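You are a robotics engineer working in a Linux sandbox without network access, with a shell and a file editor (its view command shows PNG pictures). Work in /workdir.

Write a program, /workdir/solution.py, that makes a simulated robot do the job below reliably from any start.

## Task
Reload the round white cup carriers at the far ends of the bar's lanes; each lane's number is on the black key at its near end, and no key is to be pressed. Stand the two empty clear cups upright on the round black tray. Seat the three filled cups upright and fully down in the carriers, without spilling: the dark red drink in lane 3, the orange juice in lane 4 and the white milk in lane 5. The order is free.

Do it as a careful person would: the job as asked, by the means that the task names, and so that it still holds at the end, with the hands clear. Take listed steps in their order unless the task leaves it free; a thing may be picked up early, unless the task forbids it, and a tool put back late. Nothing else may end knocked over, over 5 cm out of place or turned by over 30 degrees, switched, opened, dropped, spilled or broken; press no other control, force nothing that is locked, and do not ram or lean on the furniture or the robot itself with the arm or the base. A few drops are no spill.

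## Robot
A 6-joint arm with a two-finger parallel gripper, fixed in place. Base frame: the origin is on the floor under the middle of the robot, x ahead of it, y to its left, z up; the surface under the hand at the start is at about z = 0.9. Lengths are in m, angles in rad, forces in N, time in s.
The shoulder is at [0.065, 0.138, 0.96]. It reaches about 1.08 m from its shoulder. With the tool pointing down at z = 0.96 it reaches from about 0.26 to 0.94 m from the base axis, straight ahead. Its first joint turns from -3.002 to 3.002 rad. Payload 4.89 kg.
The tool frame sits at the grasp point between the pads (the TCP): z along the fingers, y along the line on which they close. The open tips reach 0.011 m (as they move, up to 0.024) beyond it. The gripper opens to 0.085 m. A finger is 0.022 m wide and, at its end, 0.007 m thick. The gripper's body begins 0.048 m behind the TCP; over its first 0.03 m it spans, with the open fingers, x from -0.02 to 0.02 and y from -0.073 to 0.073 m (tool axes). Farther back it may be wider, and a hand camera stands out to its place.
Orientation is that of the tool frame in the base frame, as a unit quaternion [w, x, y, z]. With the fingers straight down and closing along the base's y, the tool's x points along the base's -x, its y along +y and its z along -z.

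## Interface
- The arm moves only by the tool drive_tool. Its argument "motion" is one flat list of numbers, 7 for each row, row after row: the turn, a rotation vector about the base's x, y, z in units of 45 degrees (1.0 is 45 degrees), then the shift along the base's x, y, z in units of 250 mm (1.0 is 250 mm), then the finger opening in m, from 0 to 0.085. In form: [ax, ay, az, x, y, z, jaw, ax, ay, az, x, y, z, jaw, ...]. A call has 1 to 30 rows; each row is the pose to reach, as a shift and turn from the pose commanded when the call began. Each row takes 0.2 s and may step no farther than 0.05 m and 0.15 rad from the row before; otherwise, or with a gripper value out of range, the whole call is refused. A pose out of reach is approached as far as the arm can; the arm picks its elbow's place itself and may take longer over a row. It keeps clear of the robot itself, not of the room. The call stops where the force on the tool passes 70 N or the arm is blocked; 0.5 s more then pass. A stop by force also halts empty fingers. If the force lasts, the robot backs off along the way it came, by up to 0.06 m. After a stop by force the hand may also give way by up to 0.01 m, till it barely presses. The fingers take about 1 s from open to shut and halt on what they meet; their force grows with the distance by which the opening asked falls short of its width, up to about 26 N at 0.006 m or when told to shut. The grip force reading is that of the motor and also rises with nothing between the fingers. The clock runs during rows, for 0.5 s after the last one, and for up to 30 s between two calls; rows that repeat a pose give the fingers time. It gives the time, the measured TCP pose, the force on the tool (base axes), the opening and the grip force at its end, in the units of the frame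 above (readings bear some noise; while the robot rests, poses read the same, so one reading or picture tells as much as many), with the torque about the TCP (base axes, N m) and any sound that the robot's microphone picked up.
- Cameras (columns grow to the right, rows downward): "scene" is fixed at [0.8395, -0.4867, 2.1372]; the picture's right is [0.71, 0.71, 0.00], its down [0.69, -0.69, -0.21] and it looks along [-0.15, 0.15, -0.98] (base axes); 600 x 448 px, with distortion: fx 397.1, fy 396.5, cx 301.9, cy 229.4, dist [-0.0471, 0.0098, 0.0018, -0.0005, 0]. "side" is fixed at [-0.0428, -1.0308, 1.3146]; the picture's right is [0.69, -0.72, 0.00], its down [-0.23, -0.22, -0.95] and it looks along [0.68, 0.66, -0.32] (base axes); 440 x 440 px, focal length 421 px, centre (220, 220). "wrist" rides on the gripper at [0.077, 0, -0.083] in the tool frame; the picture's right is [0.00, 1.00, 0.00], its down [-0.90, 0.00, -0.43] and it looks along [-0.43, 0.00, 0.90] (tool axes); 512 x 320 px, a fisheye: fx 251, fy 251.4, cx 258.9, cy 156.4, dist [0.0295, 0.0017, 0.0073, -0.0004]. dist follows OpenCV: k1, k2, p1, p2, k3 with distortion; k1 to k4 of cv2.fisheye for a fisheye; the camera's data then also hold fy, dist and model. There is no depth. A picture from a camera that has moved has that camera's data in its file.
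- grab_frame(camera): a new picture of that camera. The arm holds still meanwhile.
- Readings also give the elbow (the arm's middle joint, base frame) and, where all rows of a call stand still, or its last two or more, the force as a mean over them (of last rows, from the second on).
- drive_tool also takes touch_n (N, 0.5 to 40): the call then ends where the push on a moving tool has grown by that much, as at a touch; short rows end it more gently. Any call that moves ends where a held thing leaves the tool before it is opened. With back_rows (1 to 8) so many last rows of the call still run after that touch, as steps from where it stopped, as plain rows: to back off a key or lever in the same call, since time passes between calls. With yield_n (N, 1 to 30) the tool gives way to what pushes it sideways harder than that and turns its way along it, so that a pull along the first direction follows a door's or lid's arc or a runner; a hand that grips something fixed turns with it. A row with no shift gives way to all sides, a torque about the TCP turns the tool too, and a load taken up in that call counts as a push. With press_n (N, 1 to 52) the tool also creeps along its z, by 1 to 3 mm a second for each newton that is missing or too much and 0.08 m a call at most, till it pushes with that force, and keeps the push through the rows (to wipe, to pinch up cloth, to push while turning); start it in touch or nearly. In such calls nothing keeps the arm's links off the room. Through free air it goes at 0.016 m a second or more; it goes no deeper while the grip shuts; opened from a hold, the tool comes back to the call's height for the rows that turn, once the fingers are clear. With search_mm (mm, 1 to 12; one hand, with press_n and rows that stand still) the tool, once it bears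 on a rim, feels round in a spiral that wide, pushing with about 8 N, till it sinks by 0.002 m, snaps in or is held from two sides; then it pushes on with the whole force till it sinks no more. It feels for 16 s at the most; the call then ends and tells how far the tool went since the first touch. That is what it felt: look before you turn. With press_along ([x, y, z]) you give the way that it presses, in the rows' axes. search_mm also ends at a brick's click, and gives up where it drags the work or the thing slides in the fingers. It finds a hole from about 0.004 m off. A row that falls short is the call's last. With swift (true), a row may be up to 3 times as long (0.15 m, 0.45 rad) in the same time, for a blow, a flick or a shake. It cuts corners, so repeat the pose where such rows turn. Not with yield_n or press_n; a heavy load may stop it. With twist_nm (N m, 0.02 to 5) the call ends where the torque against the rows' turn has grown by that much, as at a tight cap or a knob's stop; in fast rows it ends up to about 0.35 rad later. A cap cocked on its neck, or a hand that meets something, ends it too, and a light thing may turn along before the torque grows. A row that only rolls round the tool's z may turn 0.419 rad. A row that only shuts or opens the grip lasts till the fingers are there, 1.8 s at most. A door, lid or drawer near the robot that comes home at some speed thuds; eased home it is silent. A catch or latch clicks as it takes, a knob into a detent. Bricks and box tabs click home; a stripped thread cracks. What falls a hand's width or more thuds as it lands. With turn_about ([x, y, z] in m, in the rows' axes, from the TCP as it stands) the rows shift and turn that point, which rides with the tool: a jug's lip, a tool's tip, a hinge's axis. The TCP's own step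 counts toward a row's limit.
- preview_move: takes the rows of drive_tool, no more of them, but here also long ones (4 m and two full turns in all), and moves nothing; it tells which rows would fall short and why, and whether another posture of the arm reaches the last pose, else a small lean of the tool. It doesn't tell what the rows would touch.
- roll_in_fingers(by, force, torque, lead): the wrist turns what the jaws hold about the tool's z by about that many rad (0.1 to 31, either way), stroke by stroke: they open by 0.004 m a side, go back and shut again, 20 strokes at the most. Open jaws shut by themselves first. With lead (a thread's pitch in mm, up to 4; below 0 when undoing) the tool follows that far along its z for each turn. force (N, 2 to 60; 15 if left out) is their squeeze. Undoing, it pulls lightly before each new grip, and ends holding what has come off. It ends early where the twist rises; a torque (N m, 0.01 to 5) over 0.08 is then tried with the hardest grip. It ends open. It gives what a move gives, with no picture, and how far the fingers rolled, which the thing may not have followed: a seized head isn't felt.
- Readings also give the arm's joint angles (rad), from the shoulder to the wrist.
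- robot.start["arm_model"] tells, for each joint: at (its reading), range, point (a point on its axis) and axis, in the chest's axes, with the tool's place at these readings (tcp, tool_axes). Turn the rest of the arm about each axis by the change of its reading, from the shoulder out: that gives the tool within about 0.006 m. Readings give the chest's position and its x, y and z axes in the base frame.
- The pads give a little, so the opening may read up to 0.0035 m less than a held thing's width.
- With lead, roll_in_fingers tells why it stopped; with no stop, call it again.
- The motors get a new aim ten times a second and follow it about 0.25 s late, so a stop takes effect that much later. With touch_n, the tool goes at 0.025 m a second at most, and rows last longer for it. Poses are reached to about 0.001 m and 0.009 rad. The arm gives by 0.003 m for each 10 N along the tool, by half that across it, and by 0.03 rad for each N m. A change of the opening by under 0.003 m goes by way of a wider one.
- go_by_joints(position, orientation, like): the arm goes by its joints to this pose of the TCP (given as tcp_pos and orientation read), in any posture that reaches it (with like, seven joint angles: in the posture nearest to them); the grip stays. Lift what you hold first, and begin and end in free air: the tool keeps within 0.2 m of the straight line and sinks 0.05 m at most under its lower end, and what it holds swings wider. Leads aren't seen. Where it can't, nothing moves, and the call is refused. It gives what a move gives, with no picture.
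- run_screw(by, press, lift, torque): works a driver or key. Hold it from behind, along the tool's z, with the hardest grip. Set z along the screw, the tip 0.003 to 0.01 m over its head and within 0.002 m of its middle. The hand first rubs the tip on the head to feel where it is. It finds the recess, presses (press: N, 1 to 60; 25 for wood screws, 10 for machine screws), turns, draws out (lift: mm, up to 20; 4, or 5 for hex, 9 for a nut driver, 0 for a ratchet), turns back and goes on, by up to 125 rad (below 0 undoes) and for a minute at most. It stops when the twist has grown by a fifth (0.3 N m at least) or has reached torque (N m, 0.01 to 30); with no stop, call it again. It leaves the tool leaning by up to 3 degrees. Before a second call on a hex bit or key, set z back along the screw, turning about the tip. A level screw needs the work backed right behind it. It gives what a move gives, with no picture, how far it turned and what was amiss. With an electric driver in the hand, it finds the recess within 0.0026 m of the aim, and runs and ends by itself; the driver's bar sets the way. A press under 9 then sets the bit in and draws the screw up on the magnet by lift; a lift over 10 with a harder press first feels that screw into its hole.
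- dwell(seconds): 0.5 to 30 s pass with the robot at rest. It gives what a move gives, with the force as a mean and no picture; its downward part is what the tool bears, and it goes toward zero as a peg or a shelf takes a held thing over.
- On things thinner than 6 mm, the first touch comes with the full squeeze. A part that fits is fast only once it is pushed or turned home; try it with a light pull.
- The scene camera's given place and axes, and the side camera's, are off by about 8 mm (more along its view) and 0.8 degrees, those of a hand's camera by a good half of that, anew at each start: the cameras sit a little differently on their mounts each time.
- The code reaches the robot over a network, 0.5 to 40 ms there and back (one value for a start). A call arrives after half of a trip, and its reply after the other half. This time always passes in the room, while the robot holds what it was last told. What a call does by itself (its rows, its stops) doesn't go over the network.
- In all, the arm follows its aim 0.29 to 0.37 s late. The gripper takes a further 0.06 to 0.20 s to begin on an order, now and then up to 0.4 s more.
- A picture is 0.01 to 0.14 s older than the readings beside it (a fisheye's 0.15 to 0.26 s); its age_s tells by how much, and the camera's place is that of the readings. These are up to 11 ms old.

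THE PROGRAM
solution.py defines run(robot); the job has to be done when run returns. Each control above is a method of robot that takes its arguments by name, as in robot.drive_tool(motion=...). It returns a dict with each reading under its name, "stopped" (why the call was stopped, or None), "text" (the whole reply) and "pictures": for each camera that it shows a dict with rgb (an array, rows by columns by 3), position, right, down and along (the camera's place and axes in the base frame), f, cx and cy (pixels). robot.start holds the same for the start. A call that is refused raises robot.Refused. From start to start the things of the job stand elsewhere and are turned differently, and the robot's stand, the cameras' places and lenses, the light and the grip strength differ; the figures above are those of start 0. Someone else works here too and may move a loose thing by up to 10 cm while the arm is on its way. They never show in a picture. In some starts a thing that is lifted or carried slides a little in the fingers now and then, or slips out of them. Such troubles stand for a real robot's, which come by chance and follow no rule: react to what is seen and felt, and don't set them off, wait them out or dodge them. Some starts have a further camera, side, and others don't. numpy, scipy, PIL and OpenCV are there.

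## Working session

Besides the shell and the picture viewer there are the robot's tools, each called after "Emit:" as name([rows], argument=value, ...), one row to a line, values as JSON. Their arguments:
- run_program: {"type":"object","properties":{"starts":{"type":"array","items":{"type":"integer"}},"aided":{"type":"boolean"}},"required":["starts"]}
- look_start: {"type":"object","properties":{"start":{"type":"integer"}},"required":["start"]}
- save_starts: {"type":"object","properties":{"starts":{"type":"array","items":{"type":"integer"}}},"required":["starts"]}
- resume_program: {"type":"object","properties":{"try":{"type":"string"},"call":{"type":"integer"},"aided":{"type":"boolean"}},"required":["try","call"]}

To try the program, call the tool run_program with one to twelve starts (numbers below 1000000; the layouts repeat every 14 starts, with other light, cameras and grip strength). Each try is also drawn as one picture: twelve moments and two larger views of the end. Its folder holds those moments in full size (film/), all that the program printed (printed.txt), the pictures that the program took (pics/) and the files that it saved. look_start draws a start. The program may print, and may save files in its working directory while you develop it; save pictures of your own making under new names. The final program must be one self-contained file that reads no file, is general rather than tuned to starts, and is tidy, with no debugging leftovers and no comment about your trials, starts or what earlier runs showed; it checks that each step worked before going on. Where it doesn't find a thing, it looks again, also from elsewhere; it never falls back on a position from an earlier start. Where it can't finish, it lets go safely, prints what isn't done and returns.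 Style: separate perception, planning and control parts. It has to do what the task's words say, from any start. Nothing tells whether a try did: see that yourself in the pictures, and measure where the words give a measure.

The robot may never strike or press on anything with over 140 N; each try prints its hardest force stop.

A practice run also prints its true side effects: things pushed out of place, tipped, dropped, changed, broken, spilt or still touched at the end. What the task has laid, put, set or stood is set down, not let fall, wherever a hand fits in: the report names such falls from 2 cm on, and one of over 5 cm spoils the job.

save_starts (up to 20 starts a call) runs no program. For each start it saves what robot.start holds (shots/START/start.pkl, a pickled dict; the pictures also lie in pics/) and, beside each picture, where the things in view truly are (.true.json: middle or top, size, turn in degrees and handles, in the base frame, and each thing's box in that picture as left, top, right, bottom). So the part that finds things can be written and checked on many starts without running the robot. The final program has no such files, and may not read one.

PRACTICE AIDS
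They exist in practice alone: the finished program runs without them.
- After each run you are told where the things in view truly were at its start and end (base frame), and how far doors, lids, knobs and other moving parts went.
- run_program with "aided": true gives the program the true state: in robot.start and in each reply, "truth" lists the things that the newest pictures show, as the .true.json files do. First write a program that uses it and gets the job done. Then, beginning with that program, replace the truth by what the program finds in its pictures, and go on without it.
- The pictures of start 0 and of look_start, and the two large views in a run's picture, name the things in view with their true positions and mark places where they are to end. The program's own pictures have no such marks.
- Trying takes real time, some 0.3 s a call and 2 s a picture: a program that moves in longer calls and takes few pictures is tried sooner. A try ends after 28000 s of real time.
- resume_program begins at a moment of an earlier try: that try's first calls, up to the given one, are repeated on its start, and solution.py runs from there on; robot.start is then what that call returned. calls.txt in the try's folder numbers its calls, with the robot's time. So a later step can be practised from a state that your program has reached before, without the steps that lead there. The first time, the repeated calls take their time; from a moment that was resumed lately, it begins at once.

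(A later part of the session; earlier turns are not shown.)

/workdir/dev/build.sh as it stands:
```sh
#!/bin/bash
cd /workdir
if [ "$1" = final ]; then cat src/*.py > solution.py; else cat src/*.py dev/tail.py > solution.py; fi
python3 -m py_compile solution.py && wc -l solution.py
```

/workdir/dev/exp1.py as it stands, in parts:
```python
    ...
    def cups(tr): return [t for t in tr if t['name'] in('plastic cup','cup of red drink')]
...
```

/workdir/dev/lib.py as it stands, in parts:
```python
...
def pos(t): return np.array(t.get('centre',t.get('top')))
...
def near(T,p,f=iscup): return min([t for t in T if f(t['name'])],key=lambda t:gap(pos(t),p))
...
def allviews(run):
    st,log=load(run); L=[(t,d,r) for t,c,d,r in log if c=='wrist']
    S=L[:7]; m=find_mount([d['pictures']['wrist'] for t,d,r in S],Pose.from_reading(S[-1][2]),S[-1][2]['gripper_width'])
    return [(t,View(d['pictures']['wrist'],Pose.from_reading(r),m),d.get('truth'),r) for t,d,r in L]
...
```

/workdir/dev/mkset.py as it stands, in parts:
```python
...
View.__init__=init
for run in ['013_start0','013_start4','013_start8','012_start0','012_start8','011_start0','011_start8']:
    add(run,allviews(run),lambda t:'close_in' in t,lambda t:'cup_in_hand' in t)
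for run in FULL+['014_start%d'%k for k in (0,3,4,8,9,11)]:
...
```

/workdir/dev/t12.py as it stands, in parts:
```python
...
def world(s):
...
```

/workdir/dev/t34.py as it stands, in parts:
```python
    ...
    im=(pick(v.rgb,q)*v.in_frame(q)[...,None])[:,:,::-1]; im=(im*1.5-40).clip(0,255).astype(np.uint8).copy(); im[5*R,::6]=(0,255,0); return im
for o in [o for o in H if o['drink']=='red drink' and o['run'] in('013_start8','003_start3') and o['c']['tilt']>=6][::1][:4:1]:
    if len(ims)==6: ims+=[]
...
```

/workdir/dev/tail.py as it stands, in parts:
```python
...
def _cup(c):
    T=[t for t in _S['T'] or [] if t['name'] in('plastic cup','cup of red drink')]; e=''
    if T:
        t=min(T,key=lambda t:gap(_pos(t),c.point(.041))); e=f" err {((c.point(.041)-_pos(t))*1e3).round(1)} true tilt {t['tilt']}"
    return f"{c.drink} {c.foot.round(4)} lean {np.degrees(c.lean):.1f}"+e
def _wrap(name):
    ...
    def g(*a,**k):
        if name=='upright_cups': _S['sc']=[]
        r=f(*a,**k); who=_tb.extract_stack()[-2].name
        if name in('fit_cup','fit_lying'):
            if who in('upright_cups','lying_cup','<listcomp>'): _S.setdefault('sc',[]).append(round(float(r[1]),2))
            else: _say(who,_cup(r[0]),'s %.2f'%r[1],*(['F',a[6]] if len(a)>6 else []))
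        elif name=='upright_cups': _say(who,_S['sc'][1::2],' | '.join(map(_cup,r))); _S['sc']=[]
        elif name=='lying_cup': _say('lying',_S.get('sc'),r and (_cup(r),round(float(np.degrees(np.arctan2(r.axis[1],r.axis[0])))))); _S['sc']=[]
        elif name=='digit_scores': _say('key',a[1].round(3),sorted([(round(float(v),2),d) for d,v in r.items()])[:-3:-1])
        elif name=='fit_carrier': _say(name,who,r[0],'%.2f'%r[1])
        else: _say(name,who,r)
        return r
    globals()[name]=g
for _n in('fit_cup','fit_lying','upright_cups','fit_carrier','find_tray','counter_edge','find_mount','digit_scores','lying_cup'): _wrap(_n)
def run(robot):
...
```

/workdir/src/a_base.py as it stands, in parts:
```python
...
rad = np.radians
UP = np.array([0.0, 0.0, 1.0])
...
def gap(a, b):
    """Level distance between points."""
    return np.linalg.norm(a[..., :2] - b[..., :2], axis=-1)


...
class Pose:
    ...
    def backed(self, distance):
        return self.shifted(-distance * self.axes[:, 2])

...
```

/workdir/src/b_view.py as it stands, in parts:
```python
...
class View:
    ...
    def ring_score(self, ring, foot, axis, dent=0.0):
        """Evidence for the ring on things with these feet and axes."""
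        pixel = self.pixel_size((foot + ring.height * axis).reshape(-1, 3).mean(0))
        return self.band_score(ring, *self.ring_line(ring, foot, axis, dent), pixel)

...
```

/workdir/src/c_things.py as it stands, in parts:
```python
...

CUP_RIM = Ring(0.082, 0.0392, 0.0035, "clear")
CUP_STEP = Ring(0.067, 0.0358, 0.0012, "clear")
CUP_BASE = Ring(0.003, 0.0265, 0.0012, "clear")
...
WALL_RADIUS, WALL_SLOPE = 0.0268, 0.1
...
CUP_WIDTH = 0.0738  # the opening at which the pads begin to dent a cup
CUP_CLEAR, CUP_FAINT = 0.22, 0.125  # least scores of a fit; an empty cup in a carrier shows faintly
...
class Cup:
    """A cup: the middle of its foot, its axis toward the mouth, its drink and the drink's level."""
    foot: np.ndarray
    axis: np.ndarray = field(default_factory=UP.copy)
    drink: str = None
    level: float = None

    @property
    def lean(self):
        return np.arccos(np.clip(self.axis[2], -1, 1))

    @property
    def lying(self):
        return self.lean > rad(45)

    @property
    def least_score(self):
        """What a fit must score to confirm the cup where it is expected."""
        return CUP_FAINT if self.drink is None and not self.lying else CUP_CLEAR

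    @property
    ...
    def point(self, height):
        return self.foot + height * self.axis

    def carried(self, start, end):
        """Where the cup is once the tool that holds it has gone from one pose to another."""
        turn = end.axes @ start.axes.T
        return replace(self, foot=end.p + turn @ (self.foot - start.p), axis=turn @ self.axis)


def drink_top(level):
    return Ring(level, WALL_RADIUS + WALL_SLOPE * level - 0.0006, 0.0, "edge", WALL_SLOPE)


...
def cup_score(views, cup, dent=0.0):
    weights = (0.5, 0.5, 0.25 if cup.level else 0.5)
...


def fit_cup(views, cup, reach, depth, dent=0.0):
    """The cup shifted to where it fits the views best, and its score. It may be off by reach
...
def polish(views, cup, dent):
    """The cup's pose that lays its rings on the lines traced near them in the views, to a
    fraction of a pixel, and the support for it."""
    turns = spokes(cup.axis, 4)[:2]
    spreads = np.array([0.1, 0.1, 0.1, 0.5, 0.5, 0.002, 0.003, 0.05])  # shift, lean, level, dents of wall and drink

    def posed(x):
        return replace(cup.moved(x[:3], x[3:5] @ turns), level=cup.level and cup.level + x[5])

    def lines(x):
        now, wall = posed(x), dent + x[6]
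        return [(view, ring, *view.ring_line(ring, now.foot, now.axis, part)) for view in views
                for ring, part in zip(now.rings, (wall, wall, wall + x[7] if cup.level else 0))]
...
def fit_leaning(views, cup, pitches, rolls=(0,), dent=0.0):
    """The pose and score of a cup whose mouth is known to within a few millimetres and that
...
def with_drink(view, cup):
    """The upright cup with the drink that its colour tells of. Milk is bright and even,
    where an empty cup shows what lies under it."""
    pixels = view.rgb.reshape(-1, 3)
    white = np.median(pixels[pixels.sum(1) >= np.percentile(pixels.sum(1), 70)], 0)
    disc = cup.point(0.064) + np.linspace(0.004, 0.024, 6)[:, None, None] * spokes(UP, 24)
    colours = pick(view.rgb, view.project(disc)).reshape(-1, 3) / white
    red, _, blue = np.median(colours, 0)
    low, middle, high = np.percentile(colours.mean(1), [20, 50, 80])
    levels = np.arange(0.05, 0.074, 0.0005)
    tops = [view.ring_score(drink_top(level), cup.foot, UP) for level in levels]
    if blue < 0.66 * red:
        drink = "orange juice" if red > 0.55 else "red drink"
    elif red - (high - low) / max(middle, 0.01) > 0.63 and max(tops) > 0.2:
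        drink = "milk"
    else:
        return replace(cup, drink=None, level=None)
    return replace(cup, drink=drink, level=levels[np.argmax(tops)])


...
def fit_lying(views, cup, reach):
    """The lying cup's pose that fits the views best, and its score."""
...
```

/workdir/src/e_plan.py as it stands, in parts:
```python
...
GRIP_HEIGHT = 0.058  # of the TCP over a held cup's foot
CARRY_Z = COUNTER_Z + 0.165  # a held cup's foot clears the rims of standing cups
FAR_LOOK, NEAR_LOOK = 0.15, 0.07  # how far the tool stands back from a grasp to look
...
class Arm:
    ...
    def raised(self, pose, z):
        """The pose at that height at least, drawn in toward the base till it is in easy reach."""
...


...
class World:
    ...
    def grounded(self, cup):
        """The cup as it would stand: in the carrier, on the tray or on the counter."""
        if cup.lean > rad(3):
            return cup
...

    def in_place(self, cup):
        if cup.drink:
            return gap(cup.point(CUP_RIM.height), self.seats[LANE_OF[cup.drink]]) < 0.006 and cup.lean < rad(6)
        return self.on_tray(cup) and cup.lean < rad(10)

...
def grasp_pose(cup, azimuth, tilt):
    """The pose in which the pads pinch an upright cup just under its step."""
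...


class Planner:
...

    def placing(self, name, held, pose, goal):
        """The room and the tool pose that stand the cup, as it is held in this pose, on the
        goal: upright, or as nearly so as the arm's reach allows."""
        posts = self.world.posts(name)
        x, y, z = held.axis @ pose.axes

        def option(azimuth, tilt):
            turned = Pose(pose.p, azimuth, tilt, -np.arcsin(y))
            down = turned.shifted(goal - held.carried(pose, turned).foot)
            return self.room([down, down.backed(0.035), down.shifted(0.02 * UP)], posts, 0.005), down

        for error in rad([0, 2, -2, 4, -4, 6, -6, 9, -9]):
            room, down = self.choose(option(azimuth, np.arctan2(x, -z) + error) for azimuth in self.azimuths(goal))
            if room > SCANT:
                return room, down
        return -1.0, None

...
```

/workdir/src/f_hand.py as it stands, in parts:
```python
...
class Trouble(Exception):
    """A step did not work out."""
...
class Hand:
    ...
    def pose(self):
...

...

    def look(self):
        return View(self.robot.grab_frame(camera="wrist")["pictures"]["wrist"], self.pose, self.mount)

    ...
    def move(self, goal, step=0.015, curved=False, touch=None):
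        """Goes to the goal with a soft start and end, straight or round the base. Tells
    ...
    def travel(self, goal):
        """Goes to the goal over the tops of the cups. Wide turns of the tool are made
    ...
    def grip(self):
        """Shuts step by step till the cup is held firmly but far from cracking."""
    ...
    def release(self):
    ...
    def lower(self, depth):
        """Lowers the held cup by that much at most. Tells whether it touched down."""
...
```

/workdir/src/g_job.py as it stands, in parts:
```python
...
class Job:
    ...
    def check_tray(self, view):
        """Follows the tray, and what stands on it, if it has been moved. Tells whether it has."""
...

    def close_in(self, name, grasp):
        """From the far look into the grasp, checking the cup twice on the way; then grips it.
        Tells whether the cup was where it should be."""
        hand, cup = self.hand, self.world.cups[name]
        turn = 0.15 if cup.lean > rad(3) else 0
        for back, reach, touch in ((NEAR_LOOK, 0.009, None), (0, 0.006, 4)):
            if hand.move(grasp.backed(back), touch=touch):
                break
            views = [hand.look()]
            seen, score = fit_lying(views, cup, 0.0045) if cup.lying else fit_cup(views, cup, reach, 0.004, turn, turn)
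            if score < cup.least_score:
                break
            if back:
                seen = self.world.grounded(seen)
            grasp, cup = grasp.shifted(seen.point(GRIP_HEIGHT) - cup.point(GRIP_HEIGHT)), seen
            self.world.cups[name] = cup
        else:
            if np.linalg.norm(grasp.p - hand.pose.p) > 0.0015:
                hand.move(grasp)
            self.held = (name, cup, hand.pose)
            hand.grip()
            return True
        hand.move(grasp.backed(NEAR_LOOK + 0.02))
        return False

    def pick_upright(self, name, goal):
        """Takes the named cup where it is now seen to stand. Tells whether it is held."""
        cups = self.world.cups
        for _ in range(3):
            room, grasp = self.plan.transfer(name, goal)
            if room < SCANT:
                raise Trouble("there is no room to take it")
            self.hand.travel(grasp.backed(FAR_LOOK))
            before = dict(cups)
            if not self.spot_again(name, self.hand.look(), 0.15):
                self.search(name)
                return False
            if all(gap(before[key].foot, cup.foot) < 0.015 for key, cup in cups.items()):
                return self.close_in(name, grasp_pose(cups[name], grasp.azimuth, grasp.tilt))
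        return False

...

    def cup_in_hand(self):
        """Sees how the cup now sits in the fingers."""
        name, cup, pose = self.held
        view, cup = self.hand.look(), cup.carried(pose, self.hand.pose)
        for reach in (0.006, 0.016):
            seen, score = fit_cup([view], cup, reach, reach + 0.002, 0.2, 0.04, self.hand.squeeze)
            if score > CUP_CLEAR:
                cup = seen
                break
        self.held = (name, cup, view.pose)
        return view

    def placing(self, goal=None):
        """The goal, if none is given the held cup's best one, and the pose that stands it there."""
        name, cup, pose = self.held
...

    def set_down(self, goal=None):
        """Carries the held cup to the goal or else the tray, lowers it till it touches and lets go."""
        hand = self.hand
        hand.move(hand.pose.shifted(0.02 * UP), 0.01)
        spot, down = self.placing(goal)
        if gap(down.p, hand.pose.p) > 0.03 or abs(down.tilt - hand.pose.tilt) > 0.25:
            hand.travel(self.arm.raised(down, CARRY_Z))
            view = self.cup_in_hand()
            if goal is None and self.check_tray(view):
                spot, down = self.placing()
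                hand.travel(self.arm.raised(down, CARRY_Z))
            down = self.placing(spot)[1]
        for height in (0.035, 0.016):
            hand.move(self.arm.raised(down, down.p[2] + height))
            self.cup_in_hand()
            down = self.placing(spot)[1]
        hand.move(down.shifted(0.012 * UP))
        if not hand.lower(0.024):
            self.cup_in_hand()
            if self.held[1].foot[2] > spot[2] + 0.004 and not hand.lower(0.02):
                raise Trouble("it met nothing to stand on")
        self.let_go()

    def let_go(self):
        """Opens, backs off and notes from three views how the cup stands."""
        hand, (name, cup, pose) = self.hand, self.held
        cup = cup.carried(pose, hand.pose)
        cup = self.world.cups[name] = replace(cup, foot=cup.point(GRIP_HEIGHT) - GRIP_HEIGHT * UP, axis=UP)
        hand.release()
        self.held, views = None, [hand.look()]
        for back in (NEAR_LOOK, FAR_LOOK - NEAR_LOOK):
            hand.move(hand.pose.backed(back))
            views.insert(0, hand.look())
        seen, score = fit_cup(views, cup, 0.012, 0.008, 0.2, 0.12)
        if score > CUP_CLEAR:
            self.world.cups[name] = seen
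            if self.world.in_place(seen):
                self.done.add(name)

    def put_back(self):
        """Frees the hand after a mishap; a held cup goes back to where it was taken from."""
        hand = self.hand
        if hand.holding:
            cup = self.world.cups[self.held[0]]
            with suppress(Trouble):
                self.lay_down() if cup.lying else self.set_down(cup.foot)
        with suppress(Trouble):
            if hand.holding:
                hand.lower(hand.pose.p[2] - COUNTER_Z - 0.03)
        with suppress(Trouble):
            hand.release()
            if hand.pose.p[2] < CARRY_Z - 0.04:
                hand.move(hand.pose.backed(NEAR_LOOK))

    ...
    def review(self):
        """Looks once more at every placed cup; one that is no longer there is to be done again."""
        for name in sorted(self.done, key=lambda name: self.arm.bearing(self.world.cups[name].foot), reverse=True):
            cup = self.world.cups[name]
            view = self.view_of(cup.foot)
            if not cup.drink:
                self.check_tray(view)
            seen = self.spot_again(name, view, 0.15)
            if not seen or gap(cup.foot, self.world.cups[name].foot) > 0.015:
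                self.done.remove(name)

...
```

```bash
cd /workdir; python3 - <<'E'
s=open('src/c_things.py').read()
s=s.replace("tops = [view.ring_score(drink_top(level), cup.foot, UP) for level in levels]","tops = [view.ring_score(drink_top(level), cup.foot, cup.axis) for level in levels]")
s=s.replace("0.002, 0.003, 0.05])","0.002, 0.004, 0.05])")
open('src/c_things.py','w').write(s)
E
cd dev; cat > t35.py <<'E'
from lib import *
import time
from multiprocessing import Pool
def one(run):
    V=allviews(run); out=[]; pre=None
    for i,(t,v,T,r) in enumerate(V):
        if 'close_in' in t and T and near(T,v.pose.p)['tilt']==0: pre=with_drink(v,Cup(pos(near(T,v.pose.p))-.041*UP))
        if t.endswith('let_go') and V[i+2][0]==t and V[i-1][0]!=t:
            vs=[V[i+k][1] for k in (2,1,0)]; c=near(T,v.pose.p); t0=time.time()
            cup=replace(pre,foot=grasp_pose(Cup(0*UP),v.pose.azimuth,0).p*-1+v.pose.p)
            a,s0=fit_cup(vs,cup,.012,.008); b,s1=fit_leaning(vs,a,[0]); t1=time.time()
            d,s2=fit_leaning(vs,a,rad([-12,0,12,24]),rad([-12,0,12])) if c['tilt'] or i%5==0 else (b,s1)
            out.append(f"{run} {i} {cup.drink} true {c['tilt']} | {s0:.2f} | {np.degrees(b.lean):.1f} {s1:.2f} {((b.point(.041)-pos(c))*1e3).round(1)} | {np.degrees(d.lean):.1f} {s2:.2f} {((d.point(.041)-pos(c))*1e3).round(1)} t {t1-t0:.1f} {time.time()-t1:.1f}")
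    return out
with Pool(2) as p:
    for o in p.map(one,['013_start4','013_start8','013_start0']): print('\n'.join(o))
E
time python3 t35.py
```

```text
013_start4 23 red drink true 23 | 0.29 | 5.8 0.21 [ 6.1  2.7 -7.6] | 22.4 0.41 [ 0.3 -0.5  0.3] t 3.3 11.0
013_start4 31 red drink true 29 | 0.27 | 9.2 0.23 [ 8.7  2.8 -4.6] | 28.3 0.50 [-0.1 -0.6  0.2] t 3.2 12.2
013_start4 73 milk true 0 | 0.44 | 4.1 0.46 [-0.8 -1.2  0.1] | 4.1 0.46 [-0.8 -1.2  0.1] t 2.9 0.0
013_start4 83 None true 0 | 0.92 | 0.5 0.88 [ 0.   0.1 -0. ] | 0.5 0.88 [ 0.   0.1 -0. ] t 2.1 0.0
013_start4 93 orange juice true 0 | 0.35 | 3.4 0.30 [ 0.3 -1.1  0.4] | 3.4 0.30 [ 0.3 -1.1  0.4] t 3.0 0.0
013_start8 23 red drink true 12 | 0.32 | 12.6 0.40 [-0.  -0.3  0.5] | 12.6 0.40 [-0.  -0.3  0.5] t 2.8 10.7
013_start8 31 red drink true 0 | 0.42 | 2.2 0.37 [ 1.1 -0.6  0.2] | 2.2 0.37 [ 1.1 -0.6  0.2] t 2.8 0.0
013_start8 41 None true 0 | 1.11 | 0.4 1.11 [-0.6 -1.4  0.8] | 0.4 1.11 [-0.6 -1.4  0.8] t 1.8 0.0
013_start8 51 orange juice true 0 | 0.33 | 2.0 0.35 [ 0.9 -0.5  0.6] | 2.0 0.35 [ 0.9 -0.5  0.6] t 2.6 0.0
013_start8 61 None true 0 | 1.01 | 0.3 0.98 [-0.4 -0.8  1.3] | 0.3 0.98 [-0.4 -0.8  1.3] t 1.9 0.0
013_start8 71 milk true 0 | 0.43 | 3.0 0.41 [ 0.6 -0.5  1.3] | 3.0 0.41 [ 0.6 -0.5  1.3] t 3.2 0.0
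013_start0 23 red drink true 0 | 0.48 | 2.0 0.47 [-0.  -1.1 -1.6] | 2.0 0.47 [-0.  -1.1 -1.6] t 2.6 0.0
013_start0 33 None true 0 | 0.83 | 0.2 0.95 [ 0.8  0.3 -0.9] | 0.2 0.95 [ 0.8  0.3 -0.9] t 1.9 0.0
013_start0 43 orange juice true 0 | 0.36 | 2.2 0.31 [ 0.6 -0.4 -1.4] | 2.2 0.31 [ 0.6 -0.4 -1.4] t 2.7 0.0
013_start0 53 None true 0 | 0.22 | 0.4 1.11 [ 1.   0.4 -1.4] | 0.4 1.11 [ 1.   0.4 -1.4] t 1.9 0.0
013_start0 63 milk true 0 | 0.42 | 3.5 0.40 [-0.1  0.1 -1.3] | 3.5 0.40 [-0.1  0.1 -1.3] t 2.7 0.0
real	0m41.165s
user	1m15.785s
sys	0m4.705s
```

```bash
cd /workdir/dev; cp ../src/c_things.py /tmp/c.py; sed -i 's/if c\[.tilt.\] or i%5==0/if c["tilt"]/' t35.py; sed -i 's/CUP_RIM = Ring(0.082, 0.0392,/CUP_RIM = Ring(0.0838, 0.0384,/; s/CUP_STEP = Ring(0.067, 0.0358/CUP_STEP = Ring(0.068, 0.0355/' ../src/c_things.py; python3 t33.py;  python3 t35.py | cut -c1-90
```

```text
red drink 22 rms 3.0 max 7.3 pos [ 0.3 -0.1 -0.6] [1.5 0.5 1.4] s [0.21 0.37 0.51] t 1.6
orange juice 21 rms 1.2 max 2.6 pos [ 0.1  0.2 -0. ] [0.4 0.5 0.8] s [0.38 0.47 0.57] t 1.5
milk 17 rms 1.4 max 2.5 pos [ 0.  -0.  -0.4] [0.6 0.5 0.7] s [0.35 0.41 0.54] t 1.5
None 30 rms 0.8 max 1.5 pos [ 0.  -0.2 -0.2] [0.6 0.7 0.8] s [0.36 0.4  0.61] t 1.4
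013_start4 /cup_in_hand red drink 9 [5.8 1.1] [ 0.4 -0.5  0.7] 0.55 0.46 0.06850000000000002
013_start8 /cup_in_hand red drink 9 [1.5 0.6] [ 3.9  0.2 -2.7] 0.63 0.34 0.06700000000000002
013_start8 /cup_in_hand red drink 9 [4.6 0.3] [ 1.7  0.8 -1. ] 0.57 0.54 0.06700000000000002
013_start8 /cup_in_hand red drink 9 [ 3.1 -0.1] [ 2.3 -0.2  0.5] 0.55 0.51 0.06700000000000002
003_start3 over_f3 red drink 6 [-0.8  1.1] [ 2.7 -0.1 -3.4] 0.45 0.21 0.06750000000000002
005_start5 down_f3 red drink 0 [2.6 0.1] [-2.2 -0.5  1.9] 0.70 0.59 0.06800000000000002
005_start8 over_f3 red drink 9 [4.  0.2] [ 2.1 -0.2 -3.4] 0.48 0.41 0.06750000000000002
005_start8 down_f3 red drink 10 [ 6.2 -0.9] [ 1.6 -0.3 -2.7] 0.50 0.51 0.06750000000000002
005_start10 down_f4 orange juice 0 [-2.3 -1.2] [ 0.5  0.9 -0.5] 0.51 0.47 0.05800000000000001
013_start4 23 red drink true 23 | 0.29 | 6.5 0.21 [ 5.5  3.1 -7.3] | 20.9 0.41 [ 0.2 -0.4 
013_start4 31 red drink true 29 | 0.27 | 12.7 0.23 [19.3  1.4 -5.1] | 27.2 0.44 [-0.6 -0.7
013_start4 73 milk true 0 | 0.43 | 3.8 0.41 [-0.9 -1.1 -0.2] | 3.8 0.41 [-0.9 -1.1 -0.2] t
013_start4 83 None true 0 | 0.95 | 0.6 0.88 [ 0.   0.1 -0.4] | 0.6 0.88 [ 0.   0.1 -0.4] t
013_start4 93 orange juice true 0 | 0.35 | 0.8 0.31 [ 0.1 -0.4  0.3] | 0.8 0.31 [ 0.1 -0.4
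013_start8 23 red drink true 12 | 0.31 | 11.4 0.42 [ 0.2  0.1 -0.9] | 11.3 0.42 [ 0.3  0.1
013_start8 31 red drink true 0 | 0.35 | 2.6 0.39 [ 1.5 -0.2 -0.9] | 2.6 0.39 [ 1.5 -0.2 -0
013_start8 41 None true 0 | 1.06 | 0.5 1.09 [-0.7 -1.3  0.6] | 0.5 1.09 [-0.7 -1.3  0.6] t
013_start8 51 orange juice true 0 | 0.34 | 2.7 0.34 [ 1.1 -0.2  0.2] | 2.7 0.34 [ 1.1 -0.2
013_start8 61 None true 0 | 0.98 | 0.7 0.98 [-0.5 -0.6  1.1] | 0.7 0.98 [-0.5 -0.6  1.1] t
013_start8 71 milk true 0 | 0.43 | 2.2 0.44 [-0.5 -1.1  0.8] | 2.2 0.44 [-0.5 -1.1  0.8] t
013_start0 23 red drink true 0 | 0.46 | 3.2 0.44 [ 0.6 -1.  -1.7] | 3.2 0.44 [ 0.6 -1.  -1
013_start0 33 None true 0 | 0.97 | 0.2 0.99 [ 0.7  0.3 -1.1] | 0.2 0.99 [ 0.7  0.3 -1.1] t
013_start0 43 orange juice true 0 | 0.35 | 2.8 0.31 [ 0.8 -0.3 -1.9] | 2.8 0.31 [ 0.8 -0.3
013_start0 53 None true 0 | 0.55 | 0.3 1.07 [ 0.8  0.6 -1.8] | 0.3 1.07 [ 0.8  0.6 -1.8] t
013_start0 63 milk true 0 | 0.44 | 3.6 0.41 [-2.2 -0.  -1.3] | 3.6 0.41 [-2.2 -0.  -1.3] t
```

```bash
cd /workdir/dev; cp /tmp/c.py ../src/c_things.py; sed -i 's/b,s1=fit_leaning(vs,a,\[0\])/b,s1=fit_leaning(vs[-1:],a,[0])/' t35.py; python3 t35.py | cut -c1-80; sed -i 's/CUP_RIM = Ring(0.082, 0.0392,/CUP_RIM = Ring(0.0808, 0.0398,/' ../src/c_things.py; python3 t33.py;  python3 t35.py | cut -c1-80
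```

```text
013_start4 23 red drink true 23 | 0.29 | 14.4 0.50 [ 3.1 -0.  -1.9] | 22.4 0.41 
013_start4 31 red drink true 29 | 0.27 | 11.3 0.42 [15.1  5.7 -2.8] | 28.3 0.50 
013_start4 73 milk true 0 | 0.44 | 1.9 0.51 [-0.3 -0.8 -1.5] | 1.9 0.51 [-0.3 -0
013_start4 83 None true 0 | 0.92 | 0.7 0.80 [-0.2  0.   0.3] | 0.7 0.80 [-0.2  0
013_start4 93 orange juice true 0 | 0.35 | 1.0 0.53 [ 0.6 -0.7 -0.1] | 1.0 0.53 
013_start8 23 red drink true 12 | 0.32 | 11.9 0.46 [0.1 0.  0. ] | 12.6 0.40 [-0
013_start8 31 red drink true 0 | 0.42 | 2.6 0.40 [ 1.5 -0.3  0. ] | 2.6 0.40 [ 1
013_start8 41 None true 0 | 1.11 | 0.4 1.20 [-0.6 -1.3  0.6] | 0.4 1.20 [-0.6 -1
013_start8 51 orange juice true 0 | 0.33 | 0.7 0.49 [ 0.4 -0.4  0.7] | 0.7 0.49 
013_start8 61 None true 0 | 1.01 | 0.4 1.11 [-0.5 -0.8  1.1] | 0.4 1.11 [-0.5 -0
013_start8 71 milk true 0 | 0.43 | 0.1 0.57 [-0.  -0.4 -0.1] | 0.1 0.57 [-0.  -0
013_start0 23 red drink true 0 | 0.48 | 1.3 0.60 [-0.5 -0.5 -1.6] | 1.3 0.60 [-0
013_start0 33 None true 0 | 0.83 | 0.3 0.87 [ 0.7  0.1 -0.7] | 0.3 0.87 [ 0.7  0
013_start0 43 orange juice true 0 | 0.36 | 0.6 0.50 [ 0.5 -0.1 -1.3] | 0.6 0.50 
013_start0 53 None true 0 | 0.22 | 0.4 1.29 [ 0.9  0.4 -0.9] | 0.4 1.29 [ 0.9  0
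013_start0 63 milk true 0 | 0.42 | 0.2 0.43 [-0.5  0.1 -1.3] | 0.2 0.43 [-0.5  0
red drink 22 rms 1.8 max 3.8 pos [ 0.  -0.   0.3] [0.9 0.5 0.8] s [0.42 0.46 0.56] t 1.5
orange juice 21 rms 1.4 max 4.7 pos [-0.   0.   0.2] [0.6 0.6 0.9] s [0.34 0.5  0.58] t 1.4
milk 17 rms 1.1 max 2.0 pos [-0.  -0.2 -0.4] [0.6 0.5 0.7] s [0.41 0.44 0.58] t 1.5
None 30 rms 1.1 max 4.5 pos [ 0.2 -0.2 -0.2] [0.7 0.8 0.8] s [0.34 0.48 0.65] t 1.4
013_start4 /cup_in_hand red drink 9 [5.9 1.1] [ 0.5 -0.4  0.7] 0.51 0.48 0.06850000000000002
013_start8 /cup_in_hand red drink 9 [5.2 0.4] [ 2.   0.4 -0.7] 0.60 0.57 0.06750000000000002
013_start8 /cup_in_hand red drink 9 [5.9 0.1] [ 1.3  0.9 -0.7] 0.56 0.57 0.06750000000000002
003_start3 lift_e4 None 0 [-4.3 -1.2] [ 1.   1.2 -0.3] 0.54 0.53 None
003_start3 over_f3 red drink 6 [ 9.2 -0.2] [-1.9  0.5  2.1] 0.47 0.47 0.06800000000000002
003_start3 over_f4 orange juice 6 [10.6  1.1] [-1.8  1.   2.4] 0.54 0.54 0.05850000000000001
013_start4 23 red drink true 23 | 0.28 | 13.7 0.45 [ 3.1  0.3 -3. ] | 23.3 0.33 
013_start4 31 red drink true 29 | 0.26 | 3.6 0.25 [12.5  0.9 -3.2] | 29.2 0.44 [
013_start4 73 milk true 0 | 0.45 | 2.9 0.54 [-0.4 -1.1 -1.3] | 2.9 0.54 [-0.4 -1
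013_start4 83 None true 0 | 0.83 | 0.6 0.88 [-0.2 -0.   0.2] | 0.6 0.88 [-0.2 -0
013_start4 93 orange juice true 0 | 0.34 | 1.5 0.55 [ 0.7 -0.8 -0.2] | 1.5 0.55 
013_start8 23 red drink true 12 | 0.32 | 13.7 0.42 [-0.4 -0.6  1.5] | 13.4 0.34 
013_start8 31 red drink true 0 | 0.43 | 3.0 0.44 [ 1.7 -0.3 -0.2] | 3.0 0.44 [ 1
013_start8 41 None true 0 | 1.12 | 0.3 1.20 [-0.5 -1.3  0.5] | 0.3 1.20 [-0.5 -1
013_start8 51 orange juice true 0 | 0.33 | 0.9 0.45 [ 0.2 -0.5  0.8] | 0.9 0.45 
013_start8 61 None true 0 | 1.02 | 0.2 1.14 [-0.4 -0.9  1. ] | 0.2 1.14 [-0.4 -0
013_start8 71 milk true 0 | 0.43 | 0.2 0.56 [ 0.  -0.4 -0.2] | 0.2 0.56 [ 0.  -0
013_start0 23 red drink true 0 | 0.46 | 1.5 0.63 [-0.5 -0.4 -1.7] | 1.5 0.63 [-0
013_start0 33 None true 0 | 0.95 | 0.4 0.88 [ 0.7  0.1 -0.8] | 0.4 0.88 [ 0.7  0
013_start0 43 orange juice true 0 | 0.34 | 1.0 0.50 [ 0.7 -0.3 -1.4] | 1.0 0.50 
013_start0 53 None true 0 | 0.80 | 0.6 1.30 [ 1.1  0.3 -1. ] | 0.6 1.30 [ 1.1  0
013_start0 63 milk true 0 | 0.42 | 0.4 0.42 [-0.4  0.1 -1.3] | 0.4 0.42 [-0.4  0
```

```bash
cd /workdir; sed -i 's/CUP_RIM = Ring(0.0808, 0.0398,/CUP_RIM = Ring(0.0815, 0.0395,/' src/c_things.py; python3 - <<'E'
s=open('src/g_job.py').read()
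old=s[s.index('    def close_in('):s.index('    def pick_upright(')]
new='''    def refit(self, cup, reach):
        """The cup as a new picture shows it, near where it was; None if it doesn't show there."""
        views = [self.hand.look()]
        seen, score = fit_lying(views, cup, reach / 2) if cup.lying else fit_cup(views, cup, reach, 0.004)
        if not cup.lying and cup.lean > rad(3):
            seen, score = fit_leaning(views, seen, [0])
        return seen if score > cup.least_score else None

    def close_in(self, name, grasp):
        """From the far look into the grasp, checking the cup on the way; then grips it.
        Tells whether the cup was where it should be."""
        hand, cup = self.hand, self.world.cups[name]
        hand.move(grasp.backed(NEAR_LOOK))
        seen = self.refit(cup, 0.009)
        if seen:
            self.world.cups[name] = seen = self.world.grounded(seen)
            grasp, cup = grasp.shifted(seen.point(GRIP_HEIGHT) - cup.point(GRIP_HEIGHT)), seen
            seen = None if hand.move(grasp, touch=4) else cup if cup.lying else self.refit(cup, 0.006)
        if not seen:
            hand.move(grasp.backed(NEAR_LOOK + 0.02))
            return False
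        grasp = grasp.shifted(seen.point(GRIP_HEIGHT) - cup.point(GRIP_HEIGHT))
        if np.linalg.norm(grasp.p - hand.pose.p) > 0.0015:
            hand.move(grasp)
        self.held = (name, seen, hand.pose)
        hand.grip()
        return True

'''
s=s.replace(old,new)
old=s[s.index('    def cup_in_hand('):s.index('    def placing(')]
new='''    def cup_in_hand(self):
        """Sees how the cup now sits in the fingers: it may have slid and pitched."""
        name, cup, pose = self.held
        view, cup, dent = self.hand.look(), cup.carried(pose, self.hand.pose), self.hand.dent
        best = CUP_CLEAR
        for reach in (0.006, 0.016):
            if best < 0.42:
                shifted, _ = fit_cup([view], cup, reach, reach + 0.002, dent)
                seen, score = fit_leaning([view], shifted, rad([-14, -7, 0, 7, 14]), dent=dent)
                if score > best:
                    best, self.held = score, (name, seen, view.pose)
        return view

'''
s=s.replace(old,new)
old=s[s.index('    def set_down('):s.index('    def put_back(')]
new='''    def set_down(self, goal=None):
        """Carries the held cup to the goal or else the tray, stands it there and lets go."""
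        hand = self.hand
        hand.move(hand.pose.shifted(0.02 * UP), 0.01)
        spot, down = self.placing(goal)
        if gap(down.p, hand.pose.p) > 0.03 or abs(down.tilt - hand.pose.tilt) > 0.25:
            hand.travel(self.arm.raised(down, CARRY_Z))
            view = self.cup_in_hand()
            if goal is None and self.check_tray(view):
                spot, down = self.placing()
                hand.travel(self.arm.raised(down, CARRY_Z))
        for _ in range(3):
            if self.touch_down(spot):
                self.let_go()
                return
            hand.move(hand.pose.shifted(0.015 * UP), 0.005)
        raise Trouble("it would not stand in its place")

    def touch_down(self, spot):
        """Steadies the held cup upright over the spot and lowers it till it touches. Tells
        whether it is then seen to stand there and not, say, on a carrier's lip."""
        hand = self.hand
        down = self.placing(spot)[1]
        for height in (0.035, 0.018, 0.018, 0.018):
            hand.move(self.arm.raised(down, down.p[2] + height))
            self.cup_in_hand()
            down = self.placing(spot)[1]
            if height < 0.02 and abs(down.tilt - hand.pose.tilt) < rad(2) and gap(down.p, hand.pose.p) < 0.003:
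                break
        hand.move(down.shifted(0.012 * UP))
        hand.lower(0.022)
        self.cup_in_hand()
        name, cup, pose = self.held
        return self.world.stands(cup.carried(pose, hand.pose), spot)

    def let_go(self):
        """Opens, backs off and notes how the cup stands."""
        hand, (name, cup, pose) = self.hand, self.held
        cup = cup.carried(pose, hand.pose)
        cup = self.world.cups[name] = replace(cup, foot=cup.point(GRIP_HEIGHT) - GRIP_HEIGHT * UP, axis=UP)
        hand.release()
        self.held, views = None, [hand.look()]
        for back in (NEAR_LOOK, FAR_LOOK - NEAR_LOOK):
            hand.move(hand.pose.backed(back))
            views.insert(0, hand.look())
        cup, _ = fit_cup(views, cup, 0.012, 0.008)
        seen, _ = fit_leaning(views[-1:], cup, [0])
        score = cup_score(views, seen)
        if score < CUP_CLEAR or not self.world.in_place(seen):
            seen, score = fit_leaning(views, cup, rad([-12, 0, 12, 24]), rad([-12, 0, 12]))
        if score > CUP_CLEAR:
            self.world.cups[name] = seen if seen.lean > rad(6) else replace(seen, foot=seen.point(0.07) - 0.07 * UP, axis=UP)
            if self.world.in_place(seen):
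                self.done.add(name)

'''
s=s.replace(old,new)
s=s.replace('''            if not seen or gap(cup.foot, self.world.cups[name].foot) > 0.015:''','''            if not seen or not self.world.in_place(self.world.cups[name]):''')
open('src/g_job.py','w').write(s)
s=open('src/f_hand.py').read()
s=s.replace('''    def look(self):''','''    @property
    def dent(self):
        """By what part of its width the fingers squeeze the held cup."""
        return max(CUP_WIDTH - self.reading["gripper_width"], 0) / (2 * CUP_RIM.radius)

    def look(self):''')
open('src/f_hand.py','w').write(s)
s=open('src/e_plan.py').read()
s=s.replace('''    def in_place(self, cup):''','''    def stands(self, cup, spot):
        """Whether a cup that is still held bears on the ground at this spot, so that it will
        settle upright there."""
        seated = any(gap(spot, seat) < 0.005 for seat in self.seats.values())
        lowest = cup.foot[2] - WALL_RADIUS * np.sin(cup.lean)
        return cup.lean < rad(10) and lowest < spot[2] + 0.0035 and (not seated or gap(cup.foot, spot) < 0.005)

    def in_place(self, cup):''')
open('src/e_plan.py','w').write(s)
s=open('dev/tail.py').read()
s=s.replace("if name in('fit_cup','fit_lying'):\n            if who in('upright_cups','lying_cup','<listcomp>')","if name in('fit_cup','fit_lying','fit_leaning'):\n            if name=='fit_cup' and who in('fit_leaning','cup_in_hand','let_go'): pass\n            elif who in('upright_cups','lying_cup','<listcomp>')")
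s=s.replace("*(['F',a[6]] if len(a)>6 else [])","*(['dent %.3f'%k['dent']] if k else [])").replace("for _n in('fit_cup',","for _n in('fit_cup','fit_leaning',")
s=s.replace("lean {np.degrees(c.lean):.1f}\"","lean {np.degrees(c.lean):.1f}@{np.degrees(np.arctan2(c.axis[1],c.axis[0])):.0f}\"")
open('dev/tail.py','w').write(s)
E
dev/build.sh; cd dev; python3 t33.py; grep -n "calls\|^[0-9]" ../runs/013_start4/calls.txt | sed -n 40,75p
```

```text
1482 solution.py
red drink 22 rms 1.8 max 4.5 pos [-0.  -0.   0.1] [1.  0.4 0.9] s [0.41 0.48 0.54] t 1.3
orange juice 21 rms 0.8 max 2.0 pos [0.1 0.  0.1] [0.4 0.6 0.8] s [0.33 0.48 0.59] t 1.3
milk 17 rms 1.3 max 2.4 pos [ 0.  -0.2 -0.4] [0.6 0.5 0.8] s [0.38 0.43 0.57] t 1.3
None 30 rms 0.8 max 2.2 pos [ 0.1 -0.3 -0.2] [0.7 0.8 0.8] s [0.34 0.47 0.64] t 1.2
013_start4 /cup_in_hand red drink 9 [6.  1.1] [ 0.4 -0.4  0.7] 0.53 0.47 0.06850000000000002
013_start8 /cup_in_hand red drink 9 [4.5 0.3] [ 2.3  0.4 -1.1] 0.62 0.56 0.06750000000000002
013_start8 /cup_in_hand red drink 9 [5.4 0.2] [ 1.5  0.8 -1. ] 0.55 0.54 0.06750000000000002
013_start8 /cup_in_hand red drink 9 [ 6.2 -0.3] [ 1.  -0.1  0.2] 0.55 0.59 0.06750000000000002
40:40 82.7 s grab_frame
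41:41 92.2 s drive_tool
42:42 96.3 s drive_tool
43:43 100.4 s drive_tool
44:44 100.4 s grab_frame
45:45 102.8 s drive_tool
46:46 102.9 s grab_frame
47:47 106.9 s drive_tool
48:48 106.9 s grab_frame
49:49 111.7 s drive_tool
50:50 116.2 s drive_tool
51:51 118.3 s drive_tool
52:52 118.3 s grab_frame
53:53 120.5 s drive_tool
54:54 125.0 s drive_tool
55:55 129.6 s drive_tool
56:56 131.3 s drive_tool
57:57 131.3 s grab_frame
58:58 134.6 s drive_tool
59:59 134.6 s grab_frame
60:60 138.8 s drive_tool
61:61 138.8 s grab_frame
62:62 140.6 s drive_tool
63:63 142.1 s drive_tool
64:64 144.2 s drive_tool
65:65 146.8 s drive_tool
66:66 151.1 s drive_tool
67:67 155.3 s drive_tool
68:68 155.4 s grab_frame
69:69 158.6 s drive_tool
70:70 158.6 s grab_frame
71:71 161.0 s drive_tool
72:72 161.0 s grab_frame
73:73 163.5 s drive_tool
74:74 165.1 s drive_tool
75:75 166.6 s drive_tool
```

```bash
cd /workdir; python3 - <<'E'
s=open('src/e_plan.py').read()
s=s.replace('''        seated = any(gap(spot, seat) < 0.005 for seat in self.seats.values())
        lowest = cup.foot[2] - WALL_RADIUS * np.sin(cup.lean)
        return cup.lean < rad(10) and lowest < spot[2] + 0.0035 and (not seated or gap(cup.foot, spot) < 0.005)
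''','''        down = cup.foot[2] - WALL_RADIUS * np.sin(cup.lean) < spot[2] + 0.004
        if any(gap(spot, seat) < 0.005 for seat in self.seats.values()):
            return down and cup.lean < rad(10) and gap(cup.foot, spot) < 0.005
        return down and cup.lean < rad(16)
''')
open('src/e_plan.py','w').write(s)
E
dev/build.sh
```

```text
1483 solution.py
```

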